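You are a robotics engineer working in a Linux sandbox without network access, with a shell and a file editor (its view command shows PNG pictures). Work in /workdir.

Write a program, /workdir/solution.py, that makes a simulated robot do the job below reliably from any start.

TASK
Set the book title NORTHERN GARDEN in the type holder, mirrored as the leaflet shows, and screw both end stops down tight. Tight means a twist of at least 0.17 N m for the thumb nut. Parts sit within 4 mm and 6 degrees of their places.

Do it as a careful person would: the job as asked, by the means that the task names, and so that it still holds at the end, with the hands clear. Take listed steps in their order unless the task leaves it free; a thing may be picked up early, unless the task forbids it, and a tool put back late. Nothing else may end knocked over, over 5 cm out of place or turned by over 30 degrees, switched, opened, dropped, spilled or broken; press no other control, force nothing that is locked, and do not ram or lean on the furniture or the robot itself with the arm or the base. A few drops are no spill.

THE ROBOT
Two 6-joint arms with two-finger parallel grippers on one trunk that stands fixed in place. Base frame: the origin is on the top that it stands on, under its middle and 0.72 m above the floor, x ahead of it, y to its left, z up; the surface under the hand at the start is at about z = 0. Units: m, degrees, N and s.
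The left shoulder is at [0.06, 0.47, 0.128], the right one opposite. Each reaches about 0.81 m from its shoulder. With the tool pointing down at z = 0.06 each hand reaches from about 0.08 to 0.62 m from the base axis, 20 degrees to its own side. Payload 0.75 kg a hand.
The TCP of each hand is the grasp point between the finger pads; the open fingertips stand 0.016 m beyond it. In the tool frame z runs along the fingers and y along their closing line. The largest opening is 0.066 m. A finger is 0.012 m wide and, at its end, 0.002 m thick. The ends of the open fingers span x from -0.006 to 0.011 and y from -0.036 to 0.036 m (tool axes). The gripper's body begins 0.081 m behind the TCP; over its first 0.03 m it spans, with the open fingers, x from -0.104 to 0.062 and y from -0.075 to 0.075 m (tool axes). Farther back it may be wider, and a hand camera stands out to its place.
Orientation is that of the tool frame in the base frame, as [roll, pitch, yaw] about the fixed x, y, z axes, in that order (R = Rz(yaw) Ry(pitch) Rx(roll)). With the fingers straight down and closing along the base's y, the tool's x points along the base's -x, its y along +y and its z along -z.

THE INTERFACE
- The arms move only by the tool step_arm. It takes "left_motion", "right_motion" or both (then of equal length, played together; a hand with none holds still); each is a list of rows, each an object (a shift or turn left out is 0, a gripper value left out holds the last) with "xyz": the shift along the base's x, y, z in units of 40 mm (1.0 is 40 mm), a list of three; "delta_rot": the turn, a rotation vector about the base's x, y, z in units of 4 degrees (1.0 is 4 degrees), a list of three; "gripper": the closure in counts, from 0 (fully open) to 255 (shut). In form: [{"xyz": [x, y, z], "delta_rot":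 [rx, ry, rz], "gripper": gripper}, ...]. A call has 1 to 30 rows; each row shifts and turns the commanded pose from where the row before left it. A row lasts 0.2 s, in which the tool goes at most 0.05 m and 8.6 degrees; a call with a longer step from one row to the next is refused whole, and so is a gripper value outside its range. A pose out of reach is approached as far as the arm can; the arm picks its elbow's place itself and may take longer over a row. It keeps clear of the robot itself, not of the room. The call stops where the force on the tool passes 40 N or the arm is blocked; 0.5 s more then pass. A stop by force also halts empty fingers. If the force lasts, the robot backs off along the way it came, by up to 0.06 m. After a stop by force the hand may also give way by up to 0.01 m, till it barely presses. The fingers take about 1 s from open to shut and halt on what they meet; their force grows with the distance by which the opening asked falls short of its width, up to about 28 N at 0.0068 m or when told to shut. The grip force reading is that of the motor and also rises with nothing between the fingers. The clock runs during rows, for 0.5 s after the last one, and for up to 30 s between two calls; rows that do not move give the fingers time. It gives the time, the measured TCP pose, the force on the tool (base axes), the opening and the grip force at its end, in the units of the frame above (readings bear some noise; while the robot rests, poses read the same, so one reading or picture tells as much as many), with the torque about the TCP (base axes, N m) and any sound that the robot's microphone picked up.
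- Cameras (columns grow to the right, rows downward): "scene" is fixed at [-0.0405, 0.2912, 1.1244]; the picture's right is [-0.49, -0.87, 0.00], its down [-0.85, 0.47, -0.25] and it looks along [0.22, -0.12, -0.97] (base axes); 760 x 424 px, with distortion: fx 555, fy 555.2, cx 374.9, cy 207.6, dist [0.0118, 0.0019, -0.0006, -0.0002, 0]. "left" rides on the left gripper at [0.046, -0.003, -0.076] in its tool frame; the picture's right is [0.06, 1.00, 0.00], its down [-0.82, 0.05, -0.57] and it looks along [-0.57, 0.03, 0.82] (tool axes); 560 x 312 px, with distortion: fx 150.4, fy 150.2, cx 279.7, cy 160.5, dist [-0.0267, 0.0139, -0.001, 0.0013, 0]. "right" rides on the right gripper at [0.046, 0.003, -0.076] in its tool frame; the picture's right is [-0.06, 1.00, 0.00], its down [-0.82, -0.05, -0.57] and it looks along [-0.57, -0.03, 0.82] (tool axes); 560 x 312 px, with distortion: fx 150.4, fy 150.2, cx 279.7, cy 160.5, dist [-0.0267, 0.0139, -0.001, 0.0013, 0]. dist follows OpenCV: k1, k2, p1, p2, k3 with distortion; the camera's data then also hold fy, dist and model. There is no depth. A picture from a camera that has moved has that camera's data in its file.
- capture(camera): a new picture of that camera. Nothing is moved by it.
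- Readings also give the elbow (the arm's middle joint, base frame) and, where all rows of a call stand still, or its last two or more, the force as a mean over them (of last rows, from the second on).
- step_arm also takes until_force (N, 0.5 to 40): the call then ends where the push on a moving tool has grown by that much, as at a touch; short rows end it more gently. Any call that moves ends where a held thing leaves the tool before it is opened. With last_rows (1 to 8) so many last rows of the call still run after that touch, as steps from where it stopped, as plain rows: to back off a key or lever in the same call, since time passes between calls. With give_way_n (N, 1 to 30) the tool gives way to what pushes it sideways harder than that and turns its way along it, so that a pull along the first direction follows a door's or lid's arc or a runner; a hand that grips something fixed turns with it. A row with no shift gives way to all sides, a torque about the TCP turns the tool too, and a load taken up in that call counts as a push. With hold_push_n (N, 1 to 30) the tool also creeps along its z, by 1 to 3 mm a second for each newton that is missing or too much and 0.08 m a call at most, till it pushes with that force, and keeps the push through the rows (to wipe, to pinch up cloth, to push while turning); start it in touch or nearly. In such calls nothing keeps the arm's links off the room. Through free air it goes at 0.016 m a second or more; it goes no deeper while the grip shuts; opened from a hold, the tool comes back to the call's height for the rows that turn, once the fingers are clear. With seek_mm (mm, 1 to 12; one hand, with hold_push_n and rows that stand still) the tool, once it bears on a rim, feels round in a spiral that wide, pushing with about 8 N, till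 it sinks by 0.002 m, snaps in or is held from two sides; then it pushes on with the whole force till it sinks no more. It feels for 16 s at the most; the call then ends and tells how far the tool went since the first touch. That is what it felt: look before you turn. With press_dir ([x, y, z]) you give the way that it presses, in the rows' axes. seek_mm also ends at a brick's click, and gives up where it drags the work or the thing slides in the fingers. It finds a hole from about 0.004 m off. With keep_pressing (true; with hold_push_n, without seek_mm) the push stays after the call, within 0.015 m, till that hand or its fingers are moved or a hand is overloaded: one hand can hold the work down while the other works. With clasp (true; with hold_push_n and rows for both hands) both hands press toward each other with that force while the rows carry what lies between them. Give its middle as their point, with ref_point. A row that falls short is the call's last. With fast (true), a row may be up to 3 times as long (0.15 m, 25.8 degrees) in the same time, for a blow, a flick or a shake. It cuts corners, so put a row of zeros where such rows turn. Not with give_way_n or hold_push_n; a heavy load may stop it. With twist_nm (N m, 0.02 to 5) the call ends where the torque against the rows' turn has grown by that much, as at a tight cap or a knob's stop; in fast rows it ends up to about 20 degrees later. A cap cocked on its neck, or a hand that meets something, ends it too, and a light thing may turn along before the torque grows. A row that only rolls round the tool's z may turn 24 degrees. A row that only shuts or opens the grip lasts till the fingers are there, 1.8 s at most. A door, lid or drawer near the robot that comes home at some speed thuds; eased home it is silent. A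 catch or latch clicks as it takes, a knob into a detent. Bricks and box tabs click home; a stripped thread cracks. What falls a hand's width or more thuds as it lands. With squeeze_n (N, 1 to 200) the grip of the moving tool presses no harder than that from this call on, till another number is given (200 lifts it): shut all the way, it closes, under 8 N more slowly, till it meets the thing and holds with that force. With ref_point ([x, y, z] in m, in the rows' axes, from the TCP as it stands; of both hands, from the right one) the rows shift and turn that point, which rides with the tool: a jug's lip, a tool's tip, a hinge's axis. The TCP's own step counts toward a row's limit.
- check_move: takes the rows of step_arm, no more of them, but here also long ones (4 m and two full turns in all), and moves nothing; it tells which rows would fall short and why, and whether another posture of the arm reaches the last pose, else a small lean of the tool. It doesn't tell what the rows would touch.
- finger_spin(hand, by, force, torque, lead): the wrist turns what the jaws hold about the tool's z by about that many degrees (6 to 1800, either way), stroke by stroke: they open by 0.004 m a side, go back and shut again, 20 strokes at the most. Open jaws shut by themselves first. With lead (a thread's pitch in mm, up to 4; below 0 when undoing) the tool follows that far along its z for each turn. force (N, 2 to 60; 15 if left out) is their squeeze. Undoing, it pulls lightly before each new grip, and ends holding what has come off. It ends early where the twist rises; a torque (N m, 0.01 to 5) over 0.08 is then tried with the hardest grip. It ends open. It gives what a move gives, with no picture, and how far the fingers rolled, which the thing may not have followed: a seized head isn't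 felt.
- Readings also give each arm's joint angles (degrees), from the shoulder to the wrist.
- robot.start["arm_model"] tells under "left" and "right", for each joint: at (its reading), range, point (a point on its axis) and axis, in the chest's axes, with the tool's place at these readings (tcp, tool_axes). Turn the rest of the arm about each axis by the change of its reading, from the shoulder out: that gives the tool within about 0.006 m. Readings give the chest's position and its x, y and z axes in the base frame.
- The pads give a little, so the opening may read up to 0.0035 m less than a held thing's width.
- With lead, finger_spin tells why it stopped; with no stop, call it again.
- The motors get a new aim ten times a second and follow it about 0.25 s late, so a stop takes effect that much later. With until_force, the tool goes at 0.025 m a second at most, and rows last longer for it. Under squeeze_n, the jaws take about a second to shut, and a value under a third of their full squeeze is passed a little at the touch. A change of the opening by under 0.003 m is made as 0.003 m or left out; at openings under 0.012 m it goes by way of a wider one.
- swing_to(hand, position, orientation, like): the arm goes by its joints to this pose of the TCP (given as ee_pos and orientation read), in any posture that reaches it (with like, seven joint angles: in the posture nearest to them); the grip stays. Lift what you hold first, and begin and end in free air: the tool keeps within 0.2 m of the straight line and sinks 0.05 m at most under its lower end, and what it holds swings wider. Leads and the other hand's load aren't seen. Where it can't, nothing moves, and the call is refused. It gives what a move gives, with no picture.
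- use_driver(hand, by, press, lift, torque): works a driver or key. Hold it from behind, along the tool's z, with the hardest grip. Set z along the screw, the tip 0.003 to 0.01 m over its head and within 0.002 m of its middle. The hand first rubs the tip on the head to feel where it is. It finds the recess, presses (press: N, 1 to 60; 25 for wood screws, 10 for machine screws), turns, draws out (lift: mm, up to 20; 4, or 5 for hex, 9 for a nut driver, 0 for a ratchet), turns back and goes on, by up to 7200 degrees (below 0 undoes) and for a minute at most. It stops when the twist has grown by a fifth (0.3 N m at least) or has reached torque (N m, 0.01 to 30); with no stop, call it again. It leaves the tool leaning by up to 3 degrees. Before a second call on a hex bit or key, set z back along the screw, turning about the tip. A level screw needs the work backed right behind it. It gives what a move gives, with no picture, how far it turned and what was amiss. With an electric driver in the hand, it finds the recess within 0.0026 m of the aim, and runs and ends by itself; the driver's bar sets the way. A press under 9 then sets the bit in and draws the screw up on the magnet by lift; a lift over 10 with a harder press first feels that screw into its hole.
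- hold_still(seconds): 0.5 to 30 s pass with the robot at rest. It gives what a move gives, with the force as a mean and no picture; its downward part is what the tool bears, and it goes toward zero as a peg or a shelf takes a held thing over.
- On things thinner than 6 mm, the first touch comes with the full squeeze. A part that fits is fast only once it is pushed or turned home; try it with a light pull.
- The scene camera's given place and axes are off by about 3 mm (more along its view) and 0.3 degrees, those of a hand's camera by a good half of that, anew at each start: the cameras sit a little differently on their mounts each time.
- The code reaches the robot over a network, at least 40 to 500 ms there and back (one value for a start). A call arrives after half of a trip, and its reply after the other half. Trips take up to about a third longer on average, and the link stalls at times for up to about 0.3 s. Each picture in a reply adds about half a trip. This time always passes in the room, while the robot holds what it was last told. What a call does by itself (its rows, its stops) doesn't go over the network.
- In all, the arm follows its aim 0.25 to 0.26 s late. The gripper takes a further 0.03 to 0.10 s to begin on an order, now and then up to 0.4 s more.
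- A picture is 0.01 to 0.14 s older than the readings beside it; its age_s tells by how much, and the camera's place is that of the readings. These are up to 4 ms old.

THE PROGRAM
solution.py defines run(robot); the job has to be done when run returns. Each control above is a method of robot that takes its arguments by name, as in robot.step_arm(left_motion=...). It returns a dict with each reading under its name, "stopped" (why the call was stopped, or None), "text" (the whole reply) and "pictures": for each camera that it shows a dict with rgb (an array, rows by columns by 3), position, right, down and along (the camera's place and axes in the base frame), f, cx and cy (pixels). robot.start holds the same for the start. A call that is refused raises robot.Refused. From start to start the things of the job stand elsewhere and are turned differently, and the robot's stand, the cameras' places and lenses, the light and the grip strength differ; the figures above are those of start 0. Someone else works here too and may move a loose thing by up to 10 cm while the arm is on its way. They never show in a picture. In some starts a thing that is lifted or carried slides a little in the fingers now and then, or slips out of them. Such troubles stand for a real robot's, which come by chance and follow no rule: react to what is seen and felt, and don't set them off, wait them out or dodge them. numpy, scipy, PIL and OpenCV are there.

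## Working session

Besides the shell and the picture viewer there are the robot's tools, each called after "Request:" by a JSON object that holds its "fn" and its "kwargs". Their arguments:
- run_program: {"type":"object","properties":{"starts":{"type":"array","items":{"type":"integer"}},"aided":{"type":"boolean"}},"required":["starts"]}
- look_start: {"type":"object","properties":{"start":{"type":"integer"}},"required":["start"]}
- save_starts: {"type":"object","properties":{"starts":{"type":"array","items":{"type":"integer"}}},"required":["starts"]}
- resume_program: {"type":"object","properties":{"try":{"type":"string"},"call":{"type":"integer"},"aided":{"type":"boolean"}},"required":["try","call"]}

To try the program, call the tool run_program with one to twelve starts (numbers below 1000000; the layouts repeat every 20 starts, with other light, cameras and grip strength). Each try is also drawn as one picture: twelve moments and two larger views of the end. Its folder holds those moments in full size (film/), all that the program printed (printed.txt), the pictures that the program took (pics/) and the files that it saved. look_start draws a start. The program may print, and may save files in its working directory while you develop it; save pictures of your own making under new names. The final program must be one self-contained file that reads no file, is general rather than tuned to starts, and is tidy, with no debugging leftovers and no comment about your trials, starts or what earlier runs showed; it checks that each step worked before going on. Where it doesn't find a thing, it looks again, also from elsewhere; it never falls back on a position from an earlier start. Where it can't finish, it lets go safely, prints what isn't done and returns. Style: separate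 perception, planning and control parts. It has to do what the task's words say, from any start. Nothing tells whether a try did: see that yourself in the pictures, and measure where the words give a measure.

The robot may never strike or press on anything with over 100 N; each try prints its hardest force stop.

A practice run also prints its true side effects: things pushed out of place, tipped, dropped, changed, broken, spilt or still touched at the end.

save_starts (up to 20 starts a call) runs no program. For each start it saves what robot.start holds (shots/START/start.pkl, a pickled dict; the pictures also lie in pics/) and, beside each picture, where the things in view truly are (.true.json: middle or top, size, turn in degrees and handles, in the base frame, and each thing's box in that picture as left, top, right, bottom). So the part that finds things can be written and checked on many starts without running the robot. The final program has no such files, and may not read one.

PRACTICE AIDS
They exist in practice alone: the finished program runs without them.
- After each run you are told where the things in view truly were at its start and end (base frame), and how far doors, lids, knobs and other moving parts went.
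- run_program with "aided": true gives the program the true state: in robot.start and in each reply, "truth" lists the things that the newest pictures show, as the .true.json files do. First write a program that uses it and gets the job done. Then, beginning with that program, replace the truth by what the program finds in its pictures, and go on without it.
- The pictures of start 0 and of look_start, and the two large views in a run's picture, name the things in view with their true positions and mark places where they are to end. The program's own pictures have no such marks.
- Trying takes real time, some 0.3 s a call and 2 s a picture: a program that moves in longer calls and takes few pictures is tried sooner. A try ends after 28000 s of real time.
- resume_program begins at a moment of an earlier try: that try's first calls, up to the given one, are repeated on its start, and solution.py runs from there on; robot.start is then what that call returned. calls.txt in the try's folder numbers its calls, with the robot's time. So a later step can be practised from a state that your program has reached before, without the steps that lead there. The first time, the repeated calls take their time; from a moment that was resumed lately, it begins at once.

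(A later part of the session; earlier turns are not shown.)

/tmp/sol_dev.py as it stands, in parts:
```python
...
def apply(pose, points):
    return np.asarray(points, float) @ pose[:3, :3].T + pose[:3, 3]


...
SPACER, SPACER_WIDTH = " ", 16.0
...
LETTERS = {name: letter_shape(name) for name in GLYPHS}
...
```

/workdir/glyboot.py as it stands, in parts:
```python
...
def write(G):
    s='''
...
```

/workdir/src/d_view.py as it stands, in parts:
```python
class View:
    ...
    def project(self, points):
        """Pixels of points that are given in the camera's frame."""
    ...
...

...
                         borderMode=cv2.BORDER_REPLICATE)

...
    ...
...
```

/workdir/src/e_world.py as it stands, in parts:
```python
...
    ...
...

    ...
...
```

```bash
        """How the pixels of a thing's points move with small motions in the thing's frame."""
        seen = apply(relative, points)
        pixels = self.project(seen)
        shifts = np.stack([(self.project(seen + 0.01 * relative[:3, k]) - pixels) / 0.01 for k in range(3)], axis=2)
        return pixels, np.concatenate([shifts, np.cross(points[:, None, :], shifts)], axis=2)

    def block(self, points):
        hull = cv2.convexHull(np.clip(self.project(points), -3000, 3000).astype(np.int32))
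        cv2.fillConvexPoly(self.blocked, hull, 1)
        cv2.polylines(self.blocked, [hull], True, 1, 5)

    def inside(self, pixels, margin=4):
        return ((pixels > margin) & (pixels < self.size - 1 - margin)).all(axis=-1)

    def clear(self, pixels):
        column, row = (np.clip(pixels[..., k], 0, self.size[k] - 1).astype(int) for k in (0, 1))
        return self.inside(pixels) & (self.blocked[row, column] == 0)

    def sample(self, pixels, image=None):
        pixels = pixels.astype(np.float32)
        return cv2.remap(self.image if image is None else image, pixels[..., 0], pixels[..., 1], cv2.INTER_CUBIC,
                         borderMode=cv2.BORDER_REPLICATE)

    def edge_score(self, pixels, normals, polarity, weights):
        """The mean strength of edges at sets of pixels (sets x points x 2)."""
        angle = np.arctan2(normals[:, 1], normals[:, 0]) + np.pi * (polarity > 0)
        channel = np.round(angle * self.BINS / (2 * np.pi)).astype(int) % self.BINS + self.BINS * (polarity != 0)
        column, row = (np.clip(pixels[..., k] + 0.5, 0, self.size[k] - 1).astype(int) for k in (0, 1))
        return self.response[channel, row, column] @ (weights / weights.sum())

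    def find_edges(self, pixels, normals, polarity, reach):
        """The likeliest edge on each normal within reach: where it is, and how clear."""
        offsets = np.arange(-reach - 1, reach + 1.01, 0.5)
        line = pixels[:, None] + offsets[None, :, None] * normals[:, None]
        side = 0.8 * normals[:, None, ::-1] * [1, -1]
        profile = (self.sample(line - side) + self.sample(line) + self.sample(line + side)) / 3
        slope = profile[:, 2:] - profile[:, :-2]
        strength = np.where(polarity[:, None] == 0, np.linalg.norm(slope, axis=2),
                            -polarity[:, None] * slope.sum(axis=2) / 3 ** 0.5)
        before, at, after = strength[:, :-2], strength[:, 1:-1], strength[:, 2:]
        merit = np.where((at >= before) & (at > after), np.minimum(at, 30), 0) * np.exp(-(offsets[2:-2] / reach) ** 2)
        rows, best = np.arange(len(pixels)), merit.argmax(axis=1)
        before, at, after = before[rows, best], at[rows, best], after[rows, best]
        offset = offsets[2:-2][best] + np.clip(0.25 * (before - after) / np.minimum(before - 2 * at + after, -1e-6), -0.5, 0.5)
        return pixels + offset[:, None] * normals, np.clip((at - 2.5) / 7, 0, 1) * (merit.max(axis=1) > 0)


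def hidden(eye, points, boxes):
    """Which points lie behind or within any of the boxes."""
    rays = (points - eye)[:, None, :]
    rays = np.where(np.abs(rays) < 1e-9, 1e-9, rays)
    one, other = (boxes[:, 0] + 0.02 - eye) / rays, (boxes[:, 1] - 0.02 - eye) / rays
    enter, leave = np.minimum(one, other).max(axis=2), np.maximum(one, other).min(axis=2)
    return ((np.minimum(leave, 1) - np.maximum(enter, 0)) * np.linalg.norm(rays, axis=2) > 0.4).any(axis=1)


class Sighting:
    """The edges of one shape, matched in one picture. Poses are in the camera's frame."""

    def __init__(self, view, shape, relative, others=()):
        self.view, self.shape, self.relative, self.quality = view, shape, relative, 0.0
        seen = apply(relative, shape.points)
        pixels = view.project(seen)
        keep = np.flatnonzero((view.inside(pixels) if shape.name == "finger" else view.clear(pixels))
                              & (seen[:, 2] > 25) & (np.linalg.norm(seen, axis=1) < 420))
        for other, pose in [(shape, relative), *others]:
            if len(keep) and len(other.boxes):
                back = inverse(pose)
                keep = keep[~hidden(back[:3, 3], apply(back, seen[keep]), other.boxes)]
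        self.points, self.tangents, self.polarity = shape.points[keep], shape.tangents[keep], shape.polarity[keep]
        self.weights = np.minimum(np.linalg.norm(view.project(apply(relative, self.points + self.tangents))
                                                 - pixels[keep], axis=1) / 1.5, 1.5)
        self.share = len(keep) / len(shape.points)
        self.grain = np.linalg.norm(relative[:3, 3]) ** 2 / max(relative[2, 3], 1.0) / view.focal[0]
        self.usable = self.weights.sum() > 14

    def layout(self):
        pixels, motion = self.view.motion(self.relative, self.points)
        along = np.einsum("nij,nj->ni", motion[:, :, :3], self.tangents)
        along /= np.linalg.norm(along, axis=1)[:, None] + 1e-9
        return pixels, along[:, ::-1] * [-1, 1], motion

    def search(self, spread):
        """Moves to the best place along the three motions that are least certain in the picture."""
        few = slice(None, None, len(self.points) // 160 + 1)
        pixels, normals, motion = (part[few] for part in self.layout())
        values, vectors = np.linalg.eigh(spread)
        root = vectors * np.sqrt(np.maximum(values, 0))
        _, sizes, turns = np.linalg.svd((motion @ root).reshape(-1, 6) / np.sqrt(len(pixels)), full_matrices=False)
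        grids = []
        for size, most in zip(sizes[:3], (16, 16, 6)):
            count = int(min(most, np.ceil(3 * size / 0.9)))
            grids.append(np.linspace(-3, 3, 2 * count + 1) if size > 0.2 else np.zeros(1))
        trials = np.array(np.meshgrid(*grids)).reshape(3, -1).T
        changes = trials @ (root @ turns[:3].T).T
        shifted = pixels + (changes @ motion.reshape(-1, 6).T).reshape(len(trials), -1, 2).astype(np.float32)
        scores = self.view.edge_score(shifted, normals, self.polarity[few], self.weights[few] + 1e-6)
        best = np.argmax(scores * (1 - 0.012 * (trials ** 2).sum(axis=1)))
        self.relative = self.relative @ step(changes[best])
        return scores[best]

    def refine(self, spread, reaches=(3.0, 2.0, 1.5, 1.5)):
        total = np.zeros(6)
        for reach in reaches:
            pixels, self.normals, _ = self.layout()
            self.found, clarity = self.view.find_edges(pixels, self.normals, self.polarity, reach)
            for _ in range(2):
                misses = self.misses(self.relative)[0]
                self.trust = self.weights * clarity / (1 + (3 * misses / reach) ** 2) ** 2
                self.trust /= 0.2 ** 2 * (1 + self.trust.sum() / self.shape.weight)
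                stiffness, pull, _ = self.equations(self.relative)
                change = np.linalg.solve(np.eye(6) + spread @ stiffness, spread @ (pull + stiffness @ total)) - total
                self.relative, total = self.relative @ step(change), total + change
        self.fits = clarity * np.exp(-(self.misses(self.relative)[0] / 0.8) ** 2)
        self.quality = self.fits @ self.weights / self.weights.sum()
        self.cost = self.equations(self.relative)[2]
        return self

    def misses(self, relative):
        pixels, motion = self.view.motion(relative, self.points)
        return ((pixels - self.found) * self.normals).sum(axis=1), np.einsum("ni,nij->nj", self.normals, motion)

    def equations(self, relative):
        misses, slopes = self.misses(relative)
        return slopes.T @ (slopes * self.trust[:, None]), -slopes.T @ (self.trust * misses), self.trust @ misses ** 2


def spreads(*sigmas):
    """A covariance from three lengths and three angles in degrees."""
    return np.diag((np.array(sigmas) * [1, 1, 1, DEG, DEG, DEG]) ** 2)


class GlyphReader:
    """Tells which letter a face shows, and how it is turned, by correlation."""

    HALF, TURNS, SHIFT = 13, 48, 4

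    def __init__(self):
        self.kinds, faces, masks = [], [], []
        size = 2 * self.HALF + 1
        for shape in LETTERS.values():
            body = shape.boxes[0][:, :2] * 0.97
            outline = [np.array([body[0], (body[1, 0], body[0, 1]), body[1], (body[0, 0], body[1, 1])])]
            for yaw in np.arange(self.TURNS) * 2 * np.pi / self.TURNS:
                drawn = []
                for loops in (shape.loops, outline):
                    fine = np.zeros((size * 4, size * 4), np.float32)
                    turned = [(loop @ frame(yaw=yaw)[:2, :2].T + self.HALF + 0.375) * 64 for loop in loops]
                    cv2.fillPoly(fine, [np.round(t).astype(np.int32) for t in turned], 1.0, shift=4)
                    drawn.append(cv2.resize(fine, (size, size), interpolation=cv2.INTER_AREA))
                faces.append([cv2.GaussianBlur(drawn[0], (0, 0), blur).ravel() for blur in (0.7, 1.5)])
                masks.append(drawn[1].ravel())
                self.kinds.append((shape.name, yaw))
        self.masks = np.array(masks) / np.sum(masks, axis=1)[:, None]
        faces = np.array(faces).transpose(1, 0, 2)
        faces -= (faces * self.masks).sum(axis=2, keepdims=True)
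        self.faces = faces * self.masks / np.sqrt((faces ** 2 * self.masks).sum(axis=2, keepdims=True))

    def read(self, view, camera, place):
        """The letter near a place: its name, pose, correlation and lead over the next best."""
        offsets = np.arange(-self.HALF - self.SHIFT, self.HALF + self.SHIFT + 1.0)
        x, y = np.meshgrid(offsets, offsets)
        patch = view.sample(view.project(apply(inverse(camera), np.stack([x, y, 0 * x], axis=2) + place))).mean(axis=2)
        size = 2 * self.HALF + 1
        windows = np.lib.stride_tricks.sliding_window_view(patch, (size, size)).reshape(-1, size * size)
        contrast = np.sqrt(np.maximum(windows ** 2 @ self.masks.T - (windows @ self.masks.T) ** 2, 15.0 ** 2))
        scores = np.max([windows @ faces.T for faces in self.faces], axis=0) / contrast
        window, kind = np.unravel_index(scores.argmax(), scores.shape)
        ranks = np.sort(scores.max(axis=0).reshape(len(LETTERS), -1).max(axis=1))
        row, column = np.array(divmod(window, 2 * self.SHIFT + 1)) - self.SHIFT
        name, yaw = self.kinds[kind]
        return name, frame(place[0] + column, place[1] + row, place[2] - LETTER_HEIGHT, yaw), ranks[-1], ranks[-1] - ranks[-2]


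class Finder:
    """Proposes things that stand on the tray in one picture."""

    def __init__(self, view, camera, reader):
        self.view, self.camera, self.back, self.reader = view, camera, inverse(camera), reader

    def top_view(self, z, known=None):
        """The picture as a map of the plane at height z, one pixel to the mm."""
        eye = self.camera[:3, 3]
        offsets = np.arange(-1.0, 1.0, 1 / (1.15 * (eye[2] - z)))[:, None] * 1.15 * (eye[2] - z)
        x, y = np.broadcast_arrays(eye[0] + offsets.T, eye[1] + offsets)
        places = np.stack([x, y, np.full(x.shape, z)], axis=2)
        pixels = self.view.project(apply(self.back, places))
        valid = self.view.clear(pixels) & (np.hypot(offsets, offsets.T) < 1.15 * (eye[2] - z))
        if known is not None:
            valid &= self.view.sample(pixels, known) == 0
        return places, self.view.sample(pixels), valid

    def holders(self):
        """Poses of the holder that would fit a pair of red dots."""
        places, colours, valid = self.top_view(TRAY + BASE_TOP)
        redness = cv2.GaussianBlur(colours[..., 0] - colours[..., 1:].max(axis=2), (0, 0), 1.5)
        redness -= cv2.GaussianBlur(redness, (0, 0), 7)
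        dots = places[(redness == cv2.dilate(redness, np.ones((9, 9)))) & (redness > 14) & valid][:30]
        for one, other in itertools.permutations(dots, 2):
            if abs(np.linalg.norm(one - other) - abs(DOTS[0][1] - DOTS[1][1])) < 3:
                pose = frame(*(one + other)[:2] / 2, TRAY, np.arctan2(*(one - other)[1::-1]) - np.pi / 2)
                yield pose @ frame(*-np.mean(DOTS, axis=0))

    def parts(self, known):
        """Shapes and poses of small parts, outside the known area of the picture."""
        places, colours, valid = self.top_view(TRAY + 19, known)
        if valid.sum() < 500:
            return
        greenness = colours[..., 1] - np.maximum(colours[..., 0], colours[..., 2])
        oddness = cv2.GaussianBlur(colours.max(axis=2) - 2 * greenness, (0, 0), 4)
        oddness -= cv2.morphologyEx(oddness, cv2.MORPH_OPEN, cv2.getStructuringElement(cv2.MORPH_ELLIPSE, (37, 37)))
        peaks = (oddness == cv2.dilate(oddness, np.ones((19, 19)))) & (oddness > 20) & valid
        eye = self.camera[:3, 3]
        for _, row, column in sorted(zip(-oddness[peaks], *np.nonzero(peaks)))[:40]:
            ray = places[row, column] - eye
            red, _, blue = colours[max(row - 3, 0):row + 4, max(column - 3, 0):column + 4].mean(axis=(0, 1))
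            if blue > 1.35 * red:
                options = ["stop"]
            else:
                options = [SPACER, "nut"]
                place = eye + ray * (TRAY + LETTER_HEIGHT - eye[2]) / ray[2]
                name, pose, score, _ = self.reader.read(self.view, self.camera, place)
                if score > 0.65:
                    name, pose, score, _ = self.reader.read(self.view, self.camera, apply(pose, (0, 0, LETTER_HEIGHT)))
                if score > 0.82:
                    yield LETTERS[name], pose
                    continue
            for name in options:
                yield SHAPES[name], self.best_turn(SHAPES[name], ray)

    def best_turn(self, shape, ray):
        eye = self.camera[:3, 3]
        middle = np.mean(shape.face, axis=0)
        place = eye + ray * (TRAY + middle[2] - eye[2]) / ray[2]
        yaws = {"stop": np.arange(0, 360, 12), SPACER: np.arange(0, 180, 10), "nut": [0]}[shape.name]
        slack = 6.0 if shape.name == "stop" else 2.0
        best = (-1.0, frame(*place[:2], TRAY))
        for yaw in yaws:
            trial = Sighting(self.view, shape, self.back @ frame(*place, yaw * DEG) @ frame(*-middle))
            if trial.usable:
                score = trial.search(spreads(slack, slack, 0, 0, 0, 0))
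                pose = self.camera @ trial.relative
                score *= 0.3 + self.right_colour(shape, pose)
                best = max(best, (score, pose), key=lambda b: b[0])
        return best[1]

    def right_colour(self, shape, pose):
        """The share of a part's face that has the part's colour."""
        colours = self.view.sample(self.view.project(apply(self.back @ pose, shape.face))[None])[0] + 1
        red, green, blue = colours.T
        if shape.name == "stop":
            return np.mean((blue > 1.45 * red) & (blue > 1.15 * green))
        level = np.median(green)
        return np.mean((np.abs(green / level - 1) < 0.13) & (np.abs(2 * green / (red + blue) - 1) < 0.07)
                       & (np.abs(blue / red - 1) < 0.2) & (level > 70))
E
cat > src/e_world.py <<'E'


class Thing:
    """A part with its pose in its parent: the room (None), the holder or a hand."""

    def __init__(self, shape):
        self.shape, self.name = shape, shape.name
        self.parent, self.anchor, self.slot = None, np.eye(4), None
        self.seen, self.missed, self.sharpest = 0, 0, np.inf


class Hand:
    """What is known of one arm: its readings, and where its errors sit in the filter."""

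    # Joint offsets, sag of shoulder and elbow, the foot's place, a drift, the camera's mount.
    ERRORS = np.r_[[2.0 * DEG] * 6, [1.0 * DEG] * 2, [3.0] * 3, [0.5] * 3, [0.15 * DEG] * 3, [2.0] * 3, [0.2 * DEG] * 3]
    DRIFT, MOUNT = slice(11, 17), slice(17, 23)

    def __init__(self, start, side, first):
        self.side, self.chain = side, Chain(start, side)
        self.slot = slice(first, first + len(self.ERRORS))
        self.mount = inverse(read_pose(start, side)) @ View.given_pose(start["pictures"][side])
        self.fingers = [Thing(finger_shape(sign)) for sign in (1, -1)]
        self.last_look = None
        self.note(start)

    def note(self, reply):
        self.read = read_pose(reply, self.side)
        joints = np.radians(reply[self.side + "_joint angles"])[Chain.USED]
        exact = self.chain.solve(self.read, joints)
        self.joints = joints if exact is None else exact
        self.opening = 1000 * reply[self.side + "_grip_width"]
        self.force = np.array(reply[self.side + "_ft_force"])
        self.torque = np.array(reply[self.side + "_ft_torque"])


class World:
    """A Kalman filter over the arms' errors and the poses of all things seen so far."""

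    def __init__(self, start):
        self.hands = {side: Hand(start, side, k * len(Hand.ERRORS)) for k, side in enumerate(SIDES)}
        self.state = np.zeros(2 * len(Hand.ERRORS))
        self.spread = np.diag(np.r_[Hand.ERRORS, Hand.ERRORS] ** 2)
        self.things, self.holder, self.reader = [], None, GlyphReader()

    # ------------------------------------------------------------------ poses

    def tool(self, hand, joints):
        """Where the tool truly is at these read joints, and its motion for each joint."""
        errors = self.state[hand.slot]
        joints = joints + errors[:6]
        joints[1:3] += errors[6:8] * self.levers(hand, joints)
        pose, motions = hand.chain.forward(joints)
        shift = frame(*errors[8:11])
        return shift @ pose @ step(errors[Hand.DRIFT]), adjoint(shift) @ motions

    @staticmethod
    def levers(hand, joints):
        pose, motions = hand.chain.forward(joints)
        return (adjoint(frame(*-pose[:3, 3])) @ motions)[2, 1:3] / 400 + [1.0, 0.7]

    def located(self, item):
        """The pose of a hand or thing, and its motion about the origin for each state entry."""
        slopes = np.zeros((6, len(self.state)))
        if item is None:
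            return np.eye(4), slopes
        if isinstance(item, Hand):
            pose, motions = self.tool(item, item.joints)
            slopes[:, item.slot][:, :17] = np.c_[motions, motions[:, 1:3] * self.levers(item, item.joints),
                                                 np.eye(6)[:, :3], adjoint(pose)]
            return pose, slopes
        pose, slopes = self.located(item.parent)
        return self.attached(pose @ item.anchor, slopes, item.slot)

    def attached(self, pose, slopes, slot):
        if slot is not None:
            slopes = slopes.copy()
            slopes[:, slot] += adjoint(pose)
            pose = pose @ step(self.state[slot])
        return pose, slopes

    def camera(self, hand):
        pose, slopes = self.located(hand)
        first = hand.slot.start
        return self.attached(pose @ hand.mount, slopes, slice(first + Hand.MOUNT.start, first + Hand.MOUNT.stop))

    def pose(self, item, within=None):
        return inverse(self.located(within)[0]) @ self.located(item)[0]

    def relative(self, camera, thing):
        """A thing's pose in the camera's frame, and its motion in its own axes."""
        pose, slopes = self.located(thing)
        return inverse(camera[0]) @ pose, adjoint(inverse(pose)) @ (slopes - camera[1])

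    # ------------------------------------------------------------------ bookkeeping

    def put(self, thing, parent, anchor, spread):
        """Enters a thing, or says anew where it is in its parent."""
        if thing.slot is None:
            thing.slot = slice(len(self.state), len(self.state) + 6)
            self.state, self.spread = np.pad(self.state, (0, 6)), np.pad(self.spread, (0, 6))
        if thing not in self.things:
            self.things.append(thing)
        thing.parent, thing.anchor, thing.missed = parent, anchor, 0
        self.state[thing.slot] = self.spread[thing.slot, :] = self.spread[:, thing.slot] = 0
        self.spread[thing.slot, thing.slot] = spread
        return thing

    def loosen(self, thing, spread):
        self.spread[thing.slot, thing.slot] += spread

    def forget(self, thing):
        keep = np.r_[:thing.slot.start, thing.slot.stop:len(self.state)]
        self.state, self.spread = self.state[keep], self.spread[np.ix_(keep, keep)]
        self.things.remove(thing)
        for other in self.things:
            if other.slot.start > thing.slot.start:
                other.slot = slice(other.slot.start - 6, other.slot.stop - 6)
        thing.slot = None

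    def loose(self, name=None):
        """The parts that stand on the tray."""
        return [t for t in self.things if t.parent is None and t is not self.holder and name in (None, t.name)]

    def held(self, hand):
        return next((t for t in self.things if t.parent is hand), None)

    def age(self, hand):
        """The arm's drift is renewed with the way it has come since it last looked."""
        if hand.last_look is not None:
            way = difference(hand.read, hand.last_look)
            kept = np.exp(-(np.linalg.norm(way[:3]) + 100 * np.linalg.norm(way[3:]) + 3) / 150)
            entries = np.arange(hand.slot.start, hand.slot.stop)[Hand.DRIFT]
            self.state[entries] *= kept
            self.spread[entries, :] *= kept
            self.spread[:, entries] *= kept
            self.spread[entries, entries] += (1 - kept ** 2) * Hand.ERRORS[Hand.DRIFT] ** 2
        hand.last_look = hand.read

    # ------------------------------------------------------------------ looking

    def observe(self, hand, picture, discover=False):
        """Takes in a picture; gives the sightings of all things that were in view."""
        exact = hand.chain.solve(View.given_pose(picture) @ inverse(hand.mount), hand.joints)
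        if exact is not None:
            hand.joints, hand.read = exact, hand.chain.forward(exact)[0]
        self.age(hand)
        view = self.view = View(picture)
        for finger, sign in zip(hand.fingers, (1, -1)):
            finger.parent, finger.anchor = hand, frame(y=sign * hand.opening / 2)
            view.block(apply(self.relative(self.camera(hand), finger)[0], finger.shape.hull))
        for thing in self.things:
            if thing.parent is None:
                self.loosen(thing, spreads(0.03, 0.03, 0, 0, 0, 0.02))
        sightings = self.match(hand, view, self.things + ([] if self.held(hand) else hand.fingers))
        self.update(hand, {t: s for t, s in sightings.items() if self.good(s)})
        again = self.match(hand, view, [t for t in self.things if not self.good(sightings.get(t))], wide=True)
        self.update(hand, {t: s for t, s in again.items() if self.good(s)})
        sightings.update(again)
        for thing, sighting in sightings.items():
            if self.good(sighting):
                thing.seen, thing.missed = thing.seen + 1, 0
            elif sighting.share > 0.5 and sighting.grain < 1.8:
                thing.missed += 1
        for thing in self.loose():
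            if thing.missed:
                self.forget(thing)
                discover = True
            elif thing.name in LETTERS and self.good(sightings.get(thing)):
                self.read_again(hand, thing, sightings[thing])
        if discover:
            sightings.update(self.discover(hand, view))
        return sightings

    @staticmethod
    def good(sighting):
        if sighting is None:
            return False
        least = 0.7 if sighting.shape.name in LETTERS else {"holder": 0.42, "stop": 0.4}.get(sighting.shape.name, 0.6)
        return sighting.quality > least

    def match(self, hand, view, things, wide=False):
        camera = self.camera(hand)
        places = {t: self.relative(camera, t) for t in self.things + hand.fingers}
        sightings = {}
        for thing in things:
            relative, slopes = places[thing]
            near = [(t.shape, places[t][0]) for t in self.things if t is not thing and
                    (self.holder in (t, thing) or t.parent is hand or np.linalg.norm((places[t][0] - relative)[:3, 3]) < 75)]
            sighting = Sighting(view, thing.shape, relative, near)
            if not sighting.usable or (thing is not self.holder and sighting.share < 0.3):
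                continue
            spread = slopes @ self.spread @ slopes.T + spreads(0.25, 0.25, 0.1, 0.1, 0.1, 0.2)
            if wide:
                spread += self.upset(thing)
            sighting.search(spread)
            sighting = Sighting(view, thing.shape, sighting.relative, [
                (shape, sighting.relative @ inverse(relative) @ pose) for shape, pose in near if not wide] or near)
            if sighting.usable:
                sightings[thing] = sighting.refine(2 * spread)
        return sightings

    def upset(self, thing):
        """How far a thing may have shifted unnoticed."""
        if isinstance(thing.parent, Hand):
            return spreads(0.3, 2, 2, 6, 0.5, 0.5)
        if thing.parent is not None:
            return spreads(0.3, 1.5, 0, 0, 0, 1)
        return spreads(4, 4, 0, 0, 0, 2) if thing is self.holder else spreads(2.5, 2.5, 0, 0, 0, 5)

    def update(self, hand, sightings):
        """An iterated Kalman step; a thing that disagrees with the rest is taken to have shifted."""
        prior, doubted = self.state.copy(), set()
        while sightings:
            self.state = prior.copy()
            for _ in range(3):
                camera = self.camera(hand)
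                stiffness, pull, strain = np.zeros_like(self.spread), np.zeros_like(prior), {}
                for thing, sighting in sightings.items():
                    relative, slopes = self.relative(camera, thing)
                    own_stiffness, own_pull, cost = sighting.equations(relative)
                    stiffness += slopes.T @ own_stiffness @ slopes
                    pull += slopes.T @ own_pull
                    if thing.slot is not None and thing not in doubted:
                        own = self.spread[thing.slot, thing.slot] + spreads(*[0.15] * 6)
                        change = (self.state - prior)[thing.slot]
                        strain[thing] = cost - sighting.cost + change @ np.linalg.solve(own, change)
                posterior = np.linalg.solve(np.eye(len(prior)) + self.spread @ stiffness, self.spread)
                self.state = prior + posterior @ (pull + stiffness @ (self.state - prior))
            worst = max(strain, key=strain.get, default=None)
            if worst is None or strain[worst] < 60:
                self.spread = (posterior + posterior.T) / 2
                return
            doubted.add(worst)
            self.loosen(worst, self.upset(worst))

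    def read_again(self, hand, thing, sighting):
        """Checks a letter's name whenever it is seen better than before."""
        if sighting.share > 0.9 and sighting.grain < 0.85 * thing.sharpest:
            thing.sharpest = sighting.grain
            place = apply(self.pose(thing), (0, 0, LETTER_HEIGHT))
            name, pose, score, _ = self.reader.read(sighting.view, self.camera(hand)[0], place)
            turn = wrap(heading(pose) - heading(self.pose(thing)), np.pi if name in "HNO" else 2 * np.pi)
            if score > 0.8 and (name != thing.name or abs(turn) > 30 * DEG):
                thing.shape, thing.name = LETTERS[name], name
                self.put(thing, None, pose, spreads(1.5, 1.5, 0, 0, 0, 5))

    def discover(self, hand, view):
        camera = self.camera(hand)[0]
        finder, found = Finder(view, camera, self.reader), {}
        if self.holder is None or self.holder.missed:
            lever = adjoint(frame(*np.mean(DOTS, axis=0)))
            spread = lever @ spreads(2, 2, 2, 1, 1, 3.5) @ lever.T
            trials = [self.try_out(finder, SHAPES["holder"], pose, spread) for pose in finder.holders()]
            best = max((s for s in trials if self.good(s) and s.share > 0.2), key=lambda s: s.quality, default=None)
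            if best is not None:
                self.holder = self.holder or Thing(SHAPES["holder"])
                found[self.enter(self.holder, camera @ best.relative)] = best
        known = np.zeros_like(view.blocked)
        for thing in self.things:
            corners = apply(inverse(camera) @ self.pose(thing), thing.shape.corners)
            if corners[:, 2].max() > 25:
                cv2.fillConvexPoly(known, cv2.convexHull(np.clip(view.project(corners), -3000, 3000).astype(np.int32)), 1)
        trials = [self.try_out(finder, shape, pose, spreads(1, 1, 1, 1, 1, 3)) for shape, pose in finder.parts(known)]
        for sighting in sorted(trials, key=lambda s: -s.quality):
            shape, pose = sighting.shape, camera @ sighting.relative
            whole = sighting.share > (0.45 if shape.name == "stop" else 0.9)
            if (self.good(sighting) and whole and (shape.name in LETTERS or finder.right_colour(shape, pose) > 0.75)
                    and not self.occupied(shape, pose)):
                found[self.enter(Thing(shape), pose)] = sighting
        self.update(hand, found)
        return found

    @staticmethod
    def try_out(finder, shape, pose, spread):
        sighting = Sighting(finder.view, shape, finder.back @ pose)
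        for scale in (1.0, 0.3):
            if sighting.usable:
                sighting.search(spread * scale)
                sighting = Sighting(finder.view, shape, sighting.relative)
        return sighting.refine(spread) if sighting.usable else sighting

    def enter(self, thing, pose):
        return self.put(thing, None, frame(*pose[:2, 3], TRAY, heading(pose)), spreads(30, 30, 0, 0, 0, 15))

    def occupied(self, shape, pose):
        middle = apply(pose, shape.corners.mean(axis=0))
        for thing in self.things:
            corners = thing.shape.corners
            place = apply(inverse(self.pose(thing)), middle)
            if not isinstance(thing.parent, Hand) and (np.abs(place - np.clip(place, corners.min(0), corners.max(0)))[:2] < 6).all():
                return True
        return False
E
cat > dv.py <<'E'
import sys,glob,time,types,pickle
import numpy as np, cv2
from tl import load,save,up,grid,caps
np.set_printoptions(precision=2,suppress=True,linewidth=190)
def source(last='z'): return ''.join(open(f).read() for f in sorted(glob.glob('/workdir/src/?_*.py')) if f.split('/')[-1][0]<=last)
def module(last='z'):
    open('/tmp/sol_dev.py','w').write(source(last)); m=types.ModuleType('sol'); sys.modules['sol']=m; exec(compile(source(last),'/tmp/sol_dev.py','exec'),m.__dict__); return m
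def draw(S,W,hand,sight,k=2.5,rows=190):
    im=up((255*(W.view.rgb/255.)**.7).astype('u1'),k); cam=W.camera(hand)
    for t,s in sight.items():
        if t.slot is None and t.name!='finger': rel=s.relative
        else: rel=W.relative(cam,t)[0]
        px=W.view.project(S.apply(rel,s.points))
        for u,f in zip(px,getattr(s,'fits',np.zeros(len(px)))): cv2.circle(im,tuple(int(round(v*4)) for v in (u+.5)*k-.5),3,(0,255,255) if f>.5 and W.good(s) else (255,0,0),-1,cv2.LINE_AA,2)
        if len(px): cv2.putText(im,f'{t.name[:2]}{s.quality:.2f}',tuple(int(v) for v in px.max(0)*k),0,.4,(255,255,0) if W.good(s) else (255,0,255))
    return im[:int(rows*k)]
def show(S,W):
    print('; '.join(f"{t.name}({p[0,3]:.1f},{p[1,3]:.1f},{np.degrees(S.heading(p)):.1f})x{t.seen}" for t in sorted(W.things,key=lambda t:t.name) for p in [W.pose(t)]))
E
cat > tp.py <<'E'
from dv import *
S=module('e'); run=sys.argv[1]; shown=[int(a) for a in sys.argv[2:]]
st=load(int(run.split('start')[1])); W=S.World(st); ims=[]
for k,(h,p,r) in enumerate(caps(run)):
    t=time.time(); hand=W.hands[h]; hand.note(r['state']); n=set(W.things); s=W.observe(hand,p,discover=True)
    print(k,h[0],f'{time.time()-t:.1f}s',' '.join(f"{'+' if t not in n and t.name!='finger' else ''}{t.name[:2]}{'' if W.good(x) else '!'}{int(x.quality*100)}" for t,x in s.items()))
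    if k in shown: ims.append(draw(S,W,hand,s,2))
show(S,W)
if ims: save('a',grid(ims,1 if len(ims)<4 else 2))
E
python tp.py 011_start2 0 1 3 4 5 7
```

```text
0 l 2.6s fi99 fi98 +ho62 +A95 +E91 + 60
1 l 1.2s ho!20 E96  69 fi97 fi97 + 96 +N89 +B88 +R86 + 74 + 69 + 69 + 68 + 63
2 l 1.9s ho!24 A95 E89 B90 R92  !52  63  72  !51  70 fi95 fi95 +C95 +N91 +R89 + 77
3 l 2.1s ho!30 N84 R88 C83 N79 R80  96 fi94 fi80 +st86 +st85
4 l 1.1s ho!22 A91 E94  92 N74 B88 R84 st86 st84 fi98 fi!54
5 l 1.3s ho52 A79 E86 st77 st80 fi98 fi97 +nu96 +nu95
6 l 0.7s ho43 st87 st82 nu98 nu98 fi93 fi64 + 67
7 l 1.1s ho!19 st81 nu97  71 fi65 fi90 + 66
8 l 1.0s E96  97 B93  76 C91 N87  96  65 fi90 fi95
9 l 0.8s A88 E96  83 B90 R83  !38  68  90 st90 fi97 fi96
10 l 0.9s A95 E96  74 N74 B89 R90  60  !46  65  66 fi97 fi97
11 l 0.5s A93  92 N74 B91 R88  66 N90 R82  96 fi69 fi77
12 l 1.1s ho!22 A85  95 N83 st77  !40  !19 fi96 fi76 + 66 + 64
13 l 0.6s ho!17 A86  90 st92 st87 fi65 fi91
14 l 0.6s ho!32  !47  !37  72  !52  !40 st80 st78 fi97 fi97
15 l 0.5s ho!31  !32  !36  !55  !32  !41 st81 st76 fi98 fi97
16 l 0.6s ho!28  !33  !37  !42  !35  !41 st78 st69 fi98 fi98
17 r 1.2s ho67 nu96 nu95 fi99 fi78 st46 +R88 +F85
18 r 1.0s ho!16  !35 R87 fi!59 fi87 +E91 +P85 +D81 +N80
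19 r 1.2s ho!17 R81 E87 P87 N88 fi!59 fi88 +G90 +T90 +O81 +H81
20 r 1.6s ho!26 N!57 st45 nu93 nu96  !48  !57 E89 N81 G84 T93 O75 H75 fi96 fi79 + 66 + 65 + 61
21 r 1.6s ho!22 A89 E89  88 st45 nu96 nu96  !56  62 R86 F86 E91 P84 D81 N!64  60  !49 fi82 fi97
22 r 2.5s ho48 st51 st77 nu94 nu96 R86 F89 fi97 fi98
23 r 1.1s ho!37 nu96 nu98 R85 F82 E78 P85  !37  78 fi97 fi78 + 67
24 r 1.4s ho58 st74 nu95 R88 F90 P81 D87 G73 T73 O73  !52  64 fi90 fi95 E78 + 70
25 r 1.3s ho!30 R86 F85 E92 P85 D95 N!64 G85 T93 O76 H!61 fi97 fi97 + 75
26 r 0.8s ho!22 R79 E91 P87 G88 O72  62 fi94 fi93
27 r 1.7s ho!20 R84 E93 P85 D79  !47  73 fi69 fi97 F99 + 66 + 61
28 r 1.3s ho!24 nu98 R86 E91 P84 D78 G86 T96 O84  61  !56 fi72 fi!52 + 61
29 r 2.1s ho!26 nu93 nu88  63  62  !59  !33  64  !34  !58 fi76 fi88 + 64
30 r 1.3s ho42 st44 st71 nu95 nu95  !54  !51  !42  !44  87 fi64 fi94
31 r 0.5s ho56 fi97 fi98
32 r 0.4s ho58 fi98 fi99
33 r 0.5s ho58 fi98 fi99
 (493.4,365.0,18.5)x1;  (234.3,198.5,0.2)x8;  (433.1,229.5,88.9)x3;  (435.4,348.3,91.9)x1;  (453.0,268.3,89.8)x2;  (434.7,263.5,91.2)x2;  (434.5,368.3,92.1)x1;  (169.6,299.1,-0.4)x4;  (230.9,91.4,2.1)x1;  (208.2,102.2,3.9)x2;  (174.3,-48.9,91.9)x1;  (234.8,-317.1,89.6)x2;  (206.1,-45.7,0.4)x1; A(298.2,200.5,-0.4)x9; B(234.1,248.6,-0.6)x6; C(169.1,249.3,-2.8)x2; D(234.4,-164.0,0.2)x5; E(298.3,248.2,-0.2)x8; E(234.5,-264.2,-0.3)x9; F(299.3,-163.8,1.1)x6; G(169.3,-263.9,-2.1)x5; N(234.6,348.8,0.8)x4; N(168.3,198.8,0.3)x4; O(169.3,-214.2,23.5)x5; P(234.5,-213.9,-0.6)x8; R(234.2,298.7,-1.4)x6; R(169.6,349.2,-1.1)x2; R(299.6,-213.9,-0.5)x10; T(169.1,-164.1,-0.2)x4; holder(320.0,153.4,-179.0)x6; nut(322.2,-34.1,-0.7)x9; nut(322.9,-89.0,2.0)x10; stop(322.1,106.2,-0.5)x11; stop(322.3,45.6,-0.5)x14
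```

View /workdir/v/a.png

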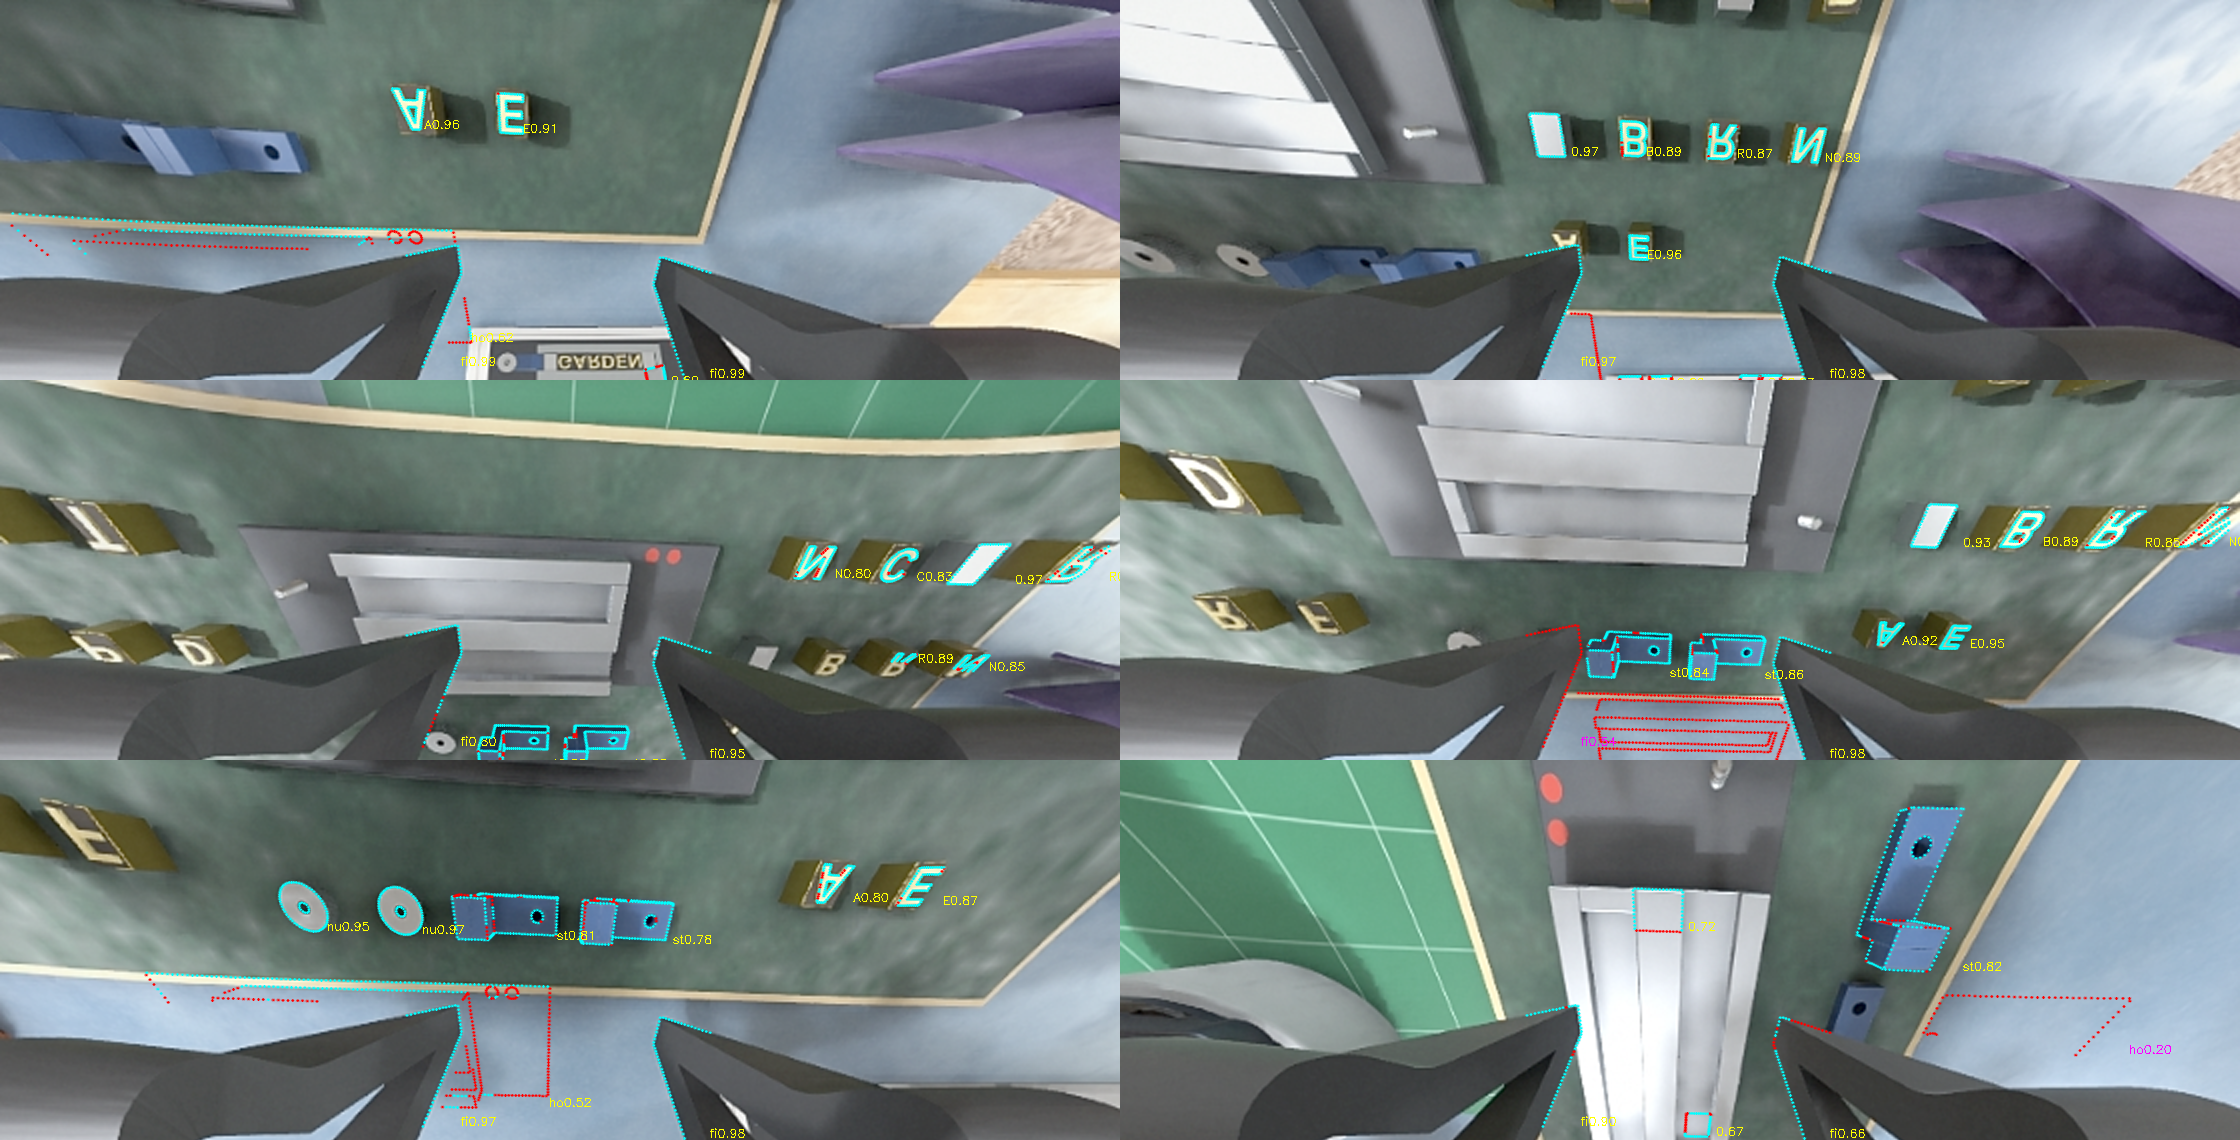

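```bash
cd /workdir; python - <<'E'
import re
def sub(f,a,b):
    s=open(f).read(); assert a in s,(f,a); open(f,'w').write(s.replace(a,b))
sub('src/d_view.py','''        redness = cv2.GaussianBlur(colours[..., 0] - colours[..., 1:].max(axis=2), (0, 0), 1.5)
        redness -= cv2.GaussianBlur(redness, (0, 0), 7)
        dots = places[(redness == cv2.dilate(redness, np.ones((9, 9)))) & (redness > 14) & valid][:30]
''','''        redness = cv2.GaussianBlur(colours[..., 0] - colours[..., 1:].max(axis=2), (0, 0), 1.5)
        redness -= cv2.morphologyEx(redness, cv2.MORPH_OPEN, np.ones((15, 15)))
        valid &= colours[..., 0] > 1.25 * colours[..., 1:].max(axis=2)
        dots = places[(redness == cv2.dilate(redness, np.ones((9, 9)))) & (redness > 20) & valid][:30]
''')
sub('src/d_view.py','''    def right_colour(''','''    def on_tray(self, pose):
        """Whether much of the ground round a place is green."""
        ring = [(24 * np.cos(t), 24 * np.sin(t), 0) for t in np.arange(16) * np.pi / 8]
        pixels = self.view.project(apply(self.back @ pose, ring))
        red, green, blue = self.view.sample(pixels[None])[0].T
        return np.mean(((green > 1.06 * red) & (2 * green > 1.08 * (red + blue)))[self.view.clear(pixels)].tolist() or 0) > 0.35

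    def right_colour(''')
sub('src/e_world.py','''            if (self.good(sighting) and whole and (shape.name in LETTERS or finder.right_colour(shape, pose) > 0.75)
                    and not self.occupied(shape, pose)):''','''            sure = sighting.quality > {"stop": 0.55, SPACER: 0.8}.get(shape.name, 0.72)
            if (sure and whole and (shape.name in LETTERS or finder.right_colour(shape, pose) > 0.75)
                    and finder.on_tray(pose) and not self.occupied(shape, pose)):''')
sub('src/e_world.py','if self.good(s) and s.share > 0.2)','if s.quality > 0.5 and s.share > 0.25)')
E
cat > ed.py <<'E'
def sub(f,a,b):
    f='/workdir/src/'+f; s=open(f).read(); assert s.count(a)==1,(f,a,s.count(a)); open(f,'w').write(s.replace(a,b))
def between(f,a,b,new):
    f='/workdir/src/'+f; s=open(f).read(); assert s.count(a)==1,(a,s.count(a)); i=s.index(a); j=s.index(b,i+len(a)) if b else len(s); open(f,'w').write(s[:i]+new+s[j:])
E
python tp.py 011_start2 3 4 7 12 20 28 | cut -c1-150 | head -32;  python tp.py 011_start13 | tail -1
```

```text
0 l 1.7s fi99 fi98 +A95 +E91
1 l 1.3s E96 fi97 fi97 + 96 +N89 +B89 +R86
2 l 1.7s A95 E90 B91 R93 fi95 fi95 +ho83 +C95 +R92 +N91
3 l 1.5s N84 R86 ho78 C85 R80 N79 fi94 fi80 +st85 +st84
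4 l 0.6s A93 E94  93 N73 B87 R83 ho71 st85 st84 fi97 fi!54
5 l 0.8s A82 E87 ho60 st79 st75 fi97 fi97 +nu96 +nu95
6 l 0.5s ho74 st82 st88 nu99 nu98 fi91 fi65
7 l 0.5s ho75 st80 nu98 fi65 fi90
8 l 0.9s E96  98 B92 ho71 C90 N87 fi90 fi95
9 l 0.8s A89 E96  85 B90 R81 ho87 st91 fi97 fi96 + 91
10 l 0.6s A95 E96  76 N73 B89 R91 ho70 fi97 fi97
11 l 0.5s A94  92 N74 B92 R88 ho93 R82 N90  96 fi70 fi77
12 l 0.5s A85  94 ho82 N83 st77 fi96 fi76
13 l 0.5s A86  91 ho72 st86 st91 fi65 fi91
14 l 0.4s st81 fi97 fi97 st79
15 l 0.4s st80 fi98 fi97 st77
16 l 0.4s st78 fi98 fi98 st70
17 r 1.1s nu96 nu95 fi99 fi78 ho99 +R91 +F82
18 r 1.0s ho70 R89 fi!59 fi88 +E90 +P85 +D82 +N79
19 r 1.2s ho81 R82 E88 P87 N89 fi!59 fi88 +T90 +G90 +H82 +O82
20 r 1.4s ho83 st73 nu92 nu95 E89 N81 T93 G83 H78 O74 fi96 fi79 N71
21 r 0.9s A90 E89  90 ho75 nu95 nu96 R86 F86 E90 P84 D80 N!64 fi82 fi98
22 r 0.7s ho49 st79 st77 nu96 nu98 R88 F88 fi97 fi98
23 r 0.5s ho79 nu97 nu98 R86 F82 E78 P85 fi97 fi78
24 r 0.7s ho76 st77 nu96 R88 F90 E79 P82 D87 T72 G73 O73 fi90 fi95
25 r 0.9s R86 F85 E93 P85 D95 N!64 T93 G85 H!62 O76 fi97 fi97
26 r 0.6s R77 E91 P87 G88 O71 fi94 fi93 +N88
27 r 0.5s ho73 R84 E93 P86 D79 N83 fi69 fi97 F99
28 r 0.5s ho67 nu98 R85 E91 P84 D80 T96 G86 O83 fi73 fi!52
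29 r 0.4s ho75 st82 nu94 nu88 fi76 fi89
30 r 0.4s ho70 st80 st76 nu95 nu96 fi63 fi95
31 r 0.4s fi97 fi98
 (235.5,199.3,-0.4)x6;  (172.7,298.1,-0.9)x0; B(235.9,248.3,0.2)x7; C(171.6,248.7,-0.3)x1; D(233.7,-169.4,-0.3)x2; E(300.1,248.4,1.2)x5; E(233.3,-269.3,-0.6)x6; G(168.7,-268.6,-2.2)x5; N(171.2,199.5,-0.0)x1; N(233.2,-318.7,0.8)x5; O(168.7,-219.3,176.2)x3; P(233.6,-219.4,-0.6)x6; R(298.5,-219.7,-1.0)x9; T(168.9,-169.3,-0.2)x1; holder(214.4,15.7,-0.1)x22; nut(321.6,-94.4,-12.6)x10; nut(349.0,-26.6,1.8)x3; stop(322.2,40.1,-0.5)x7; stop(322.5,109.8,-0.5)x10
```

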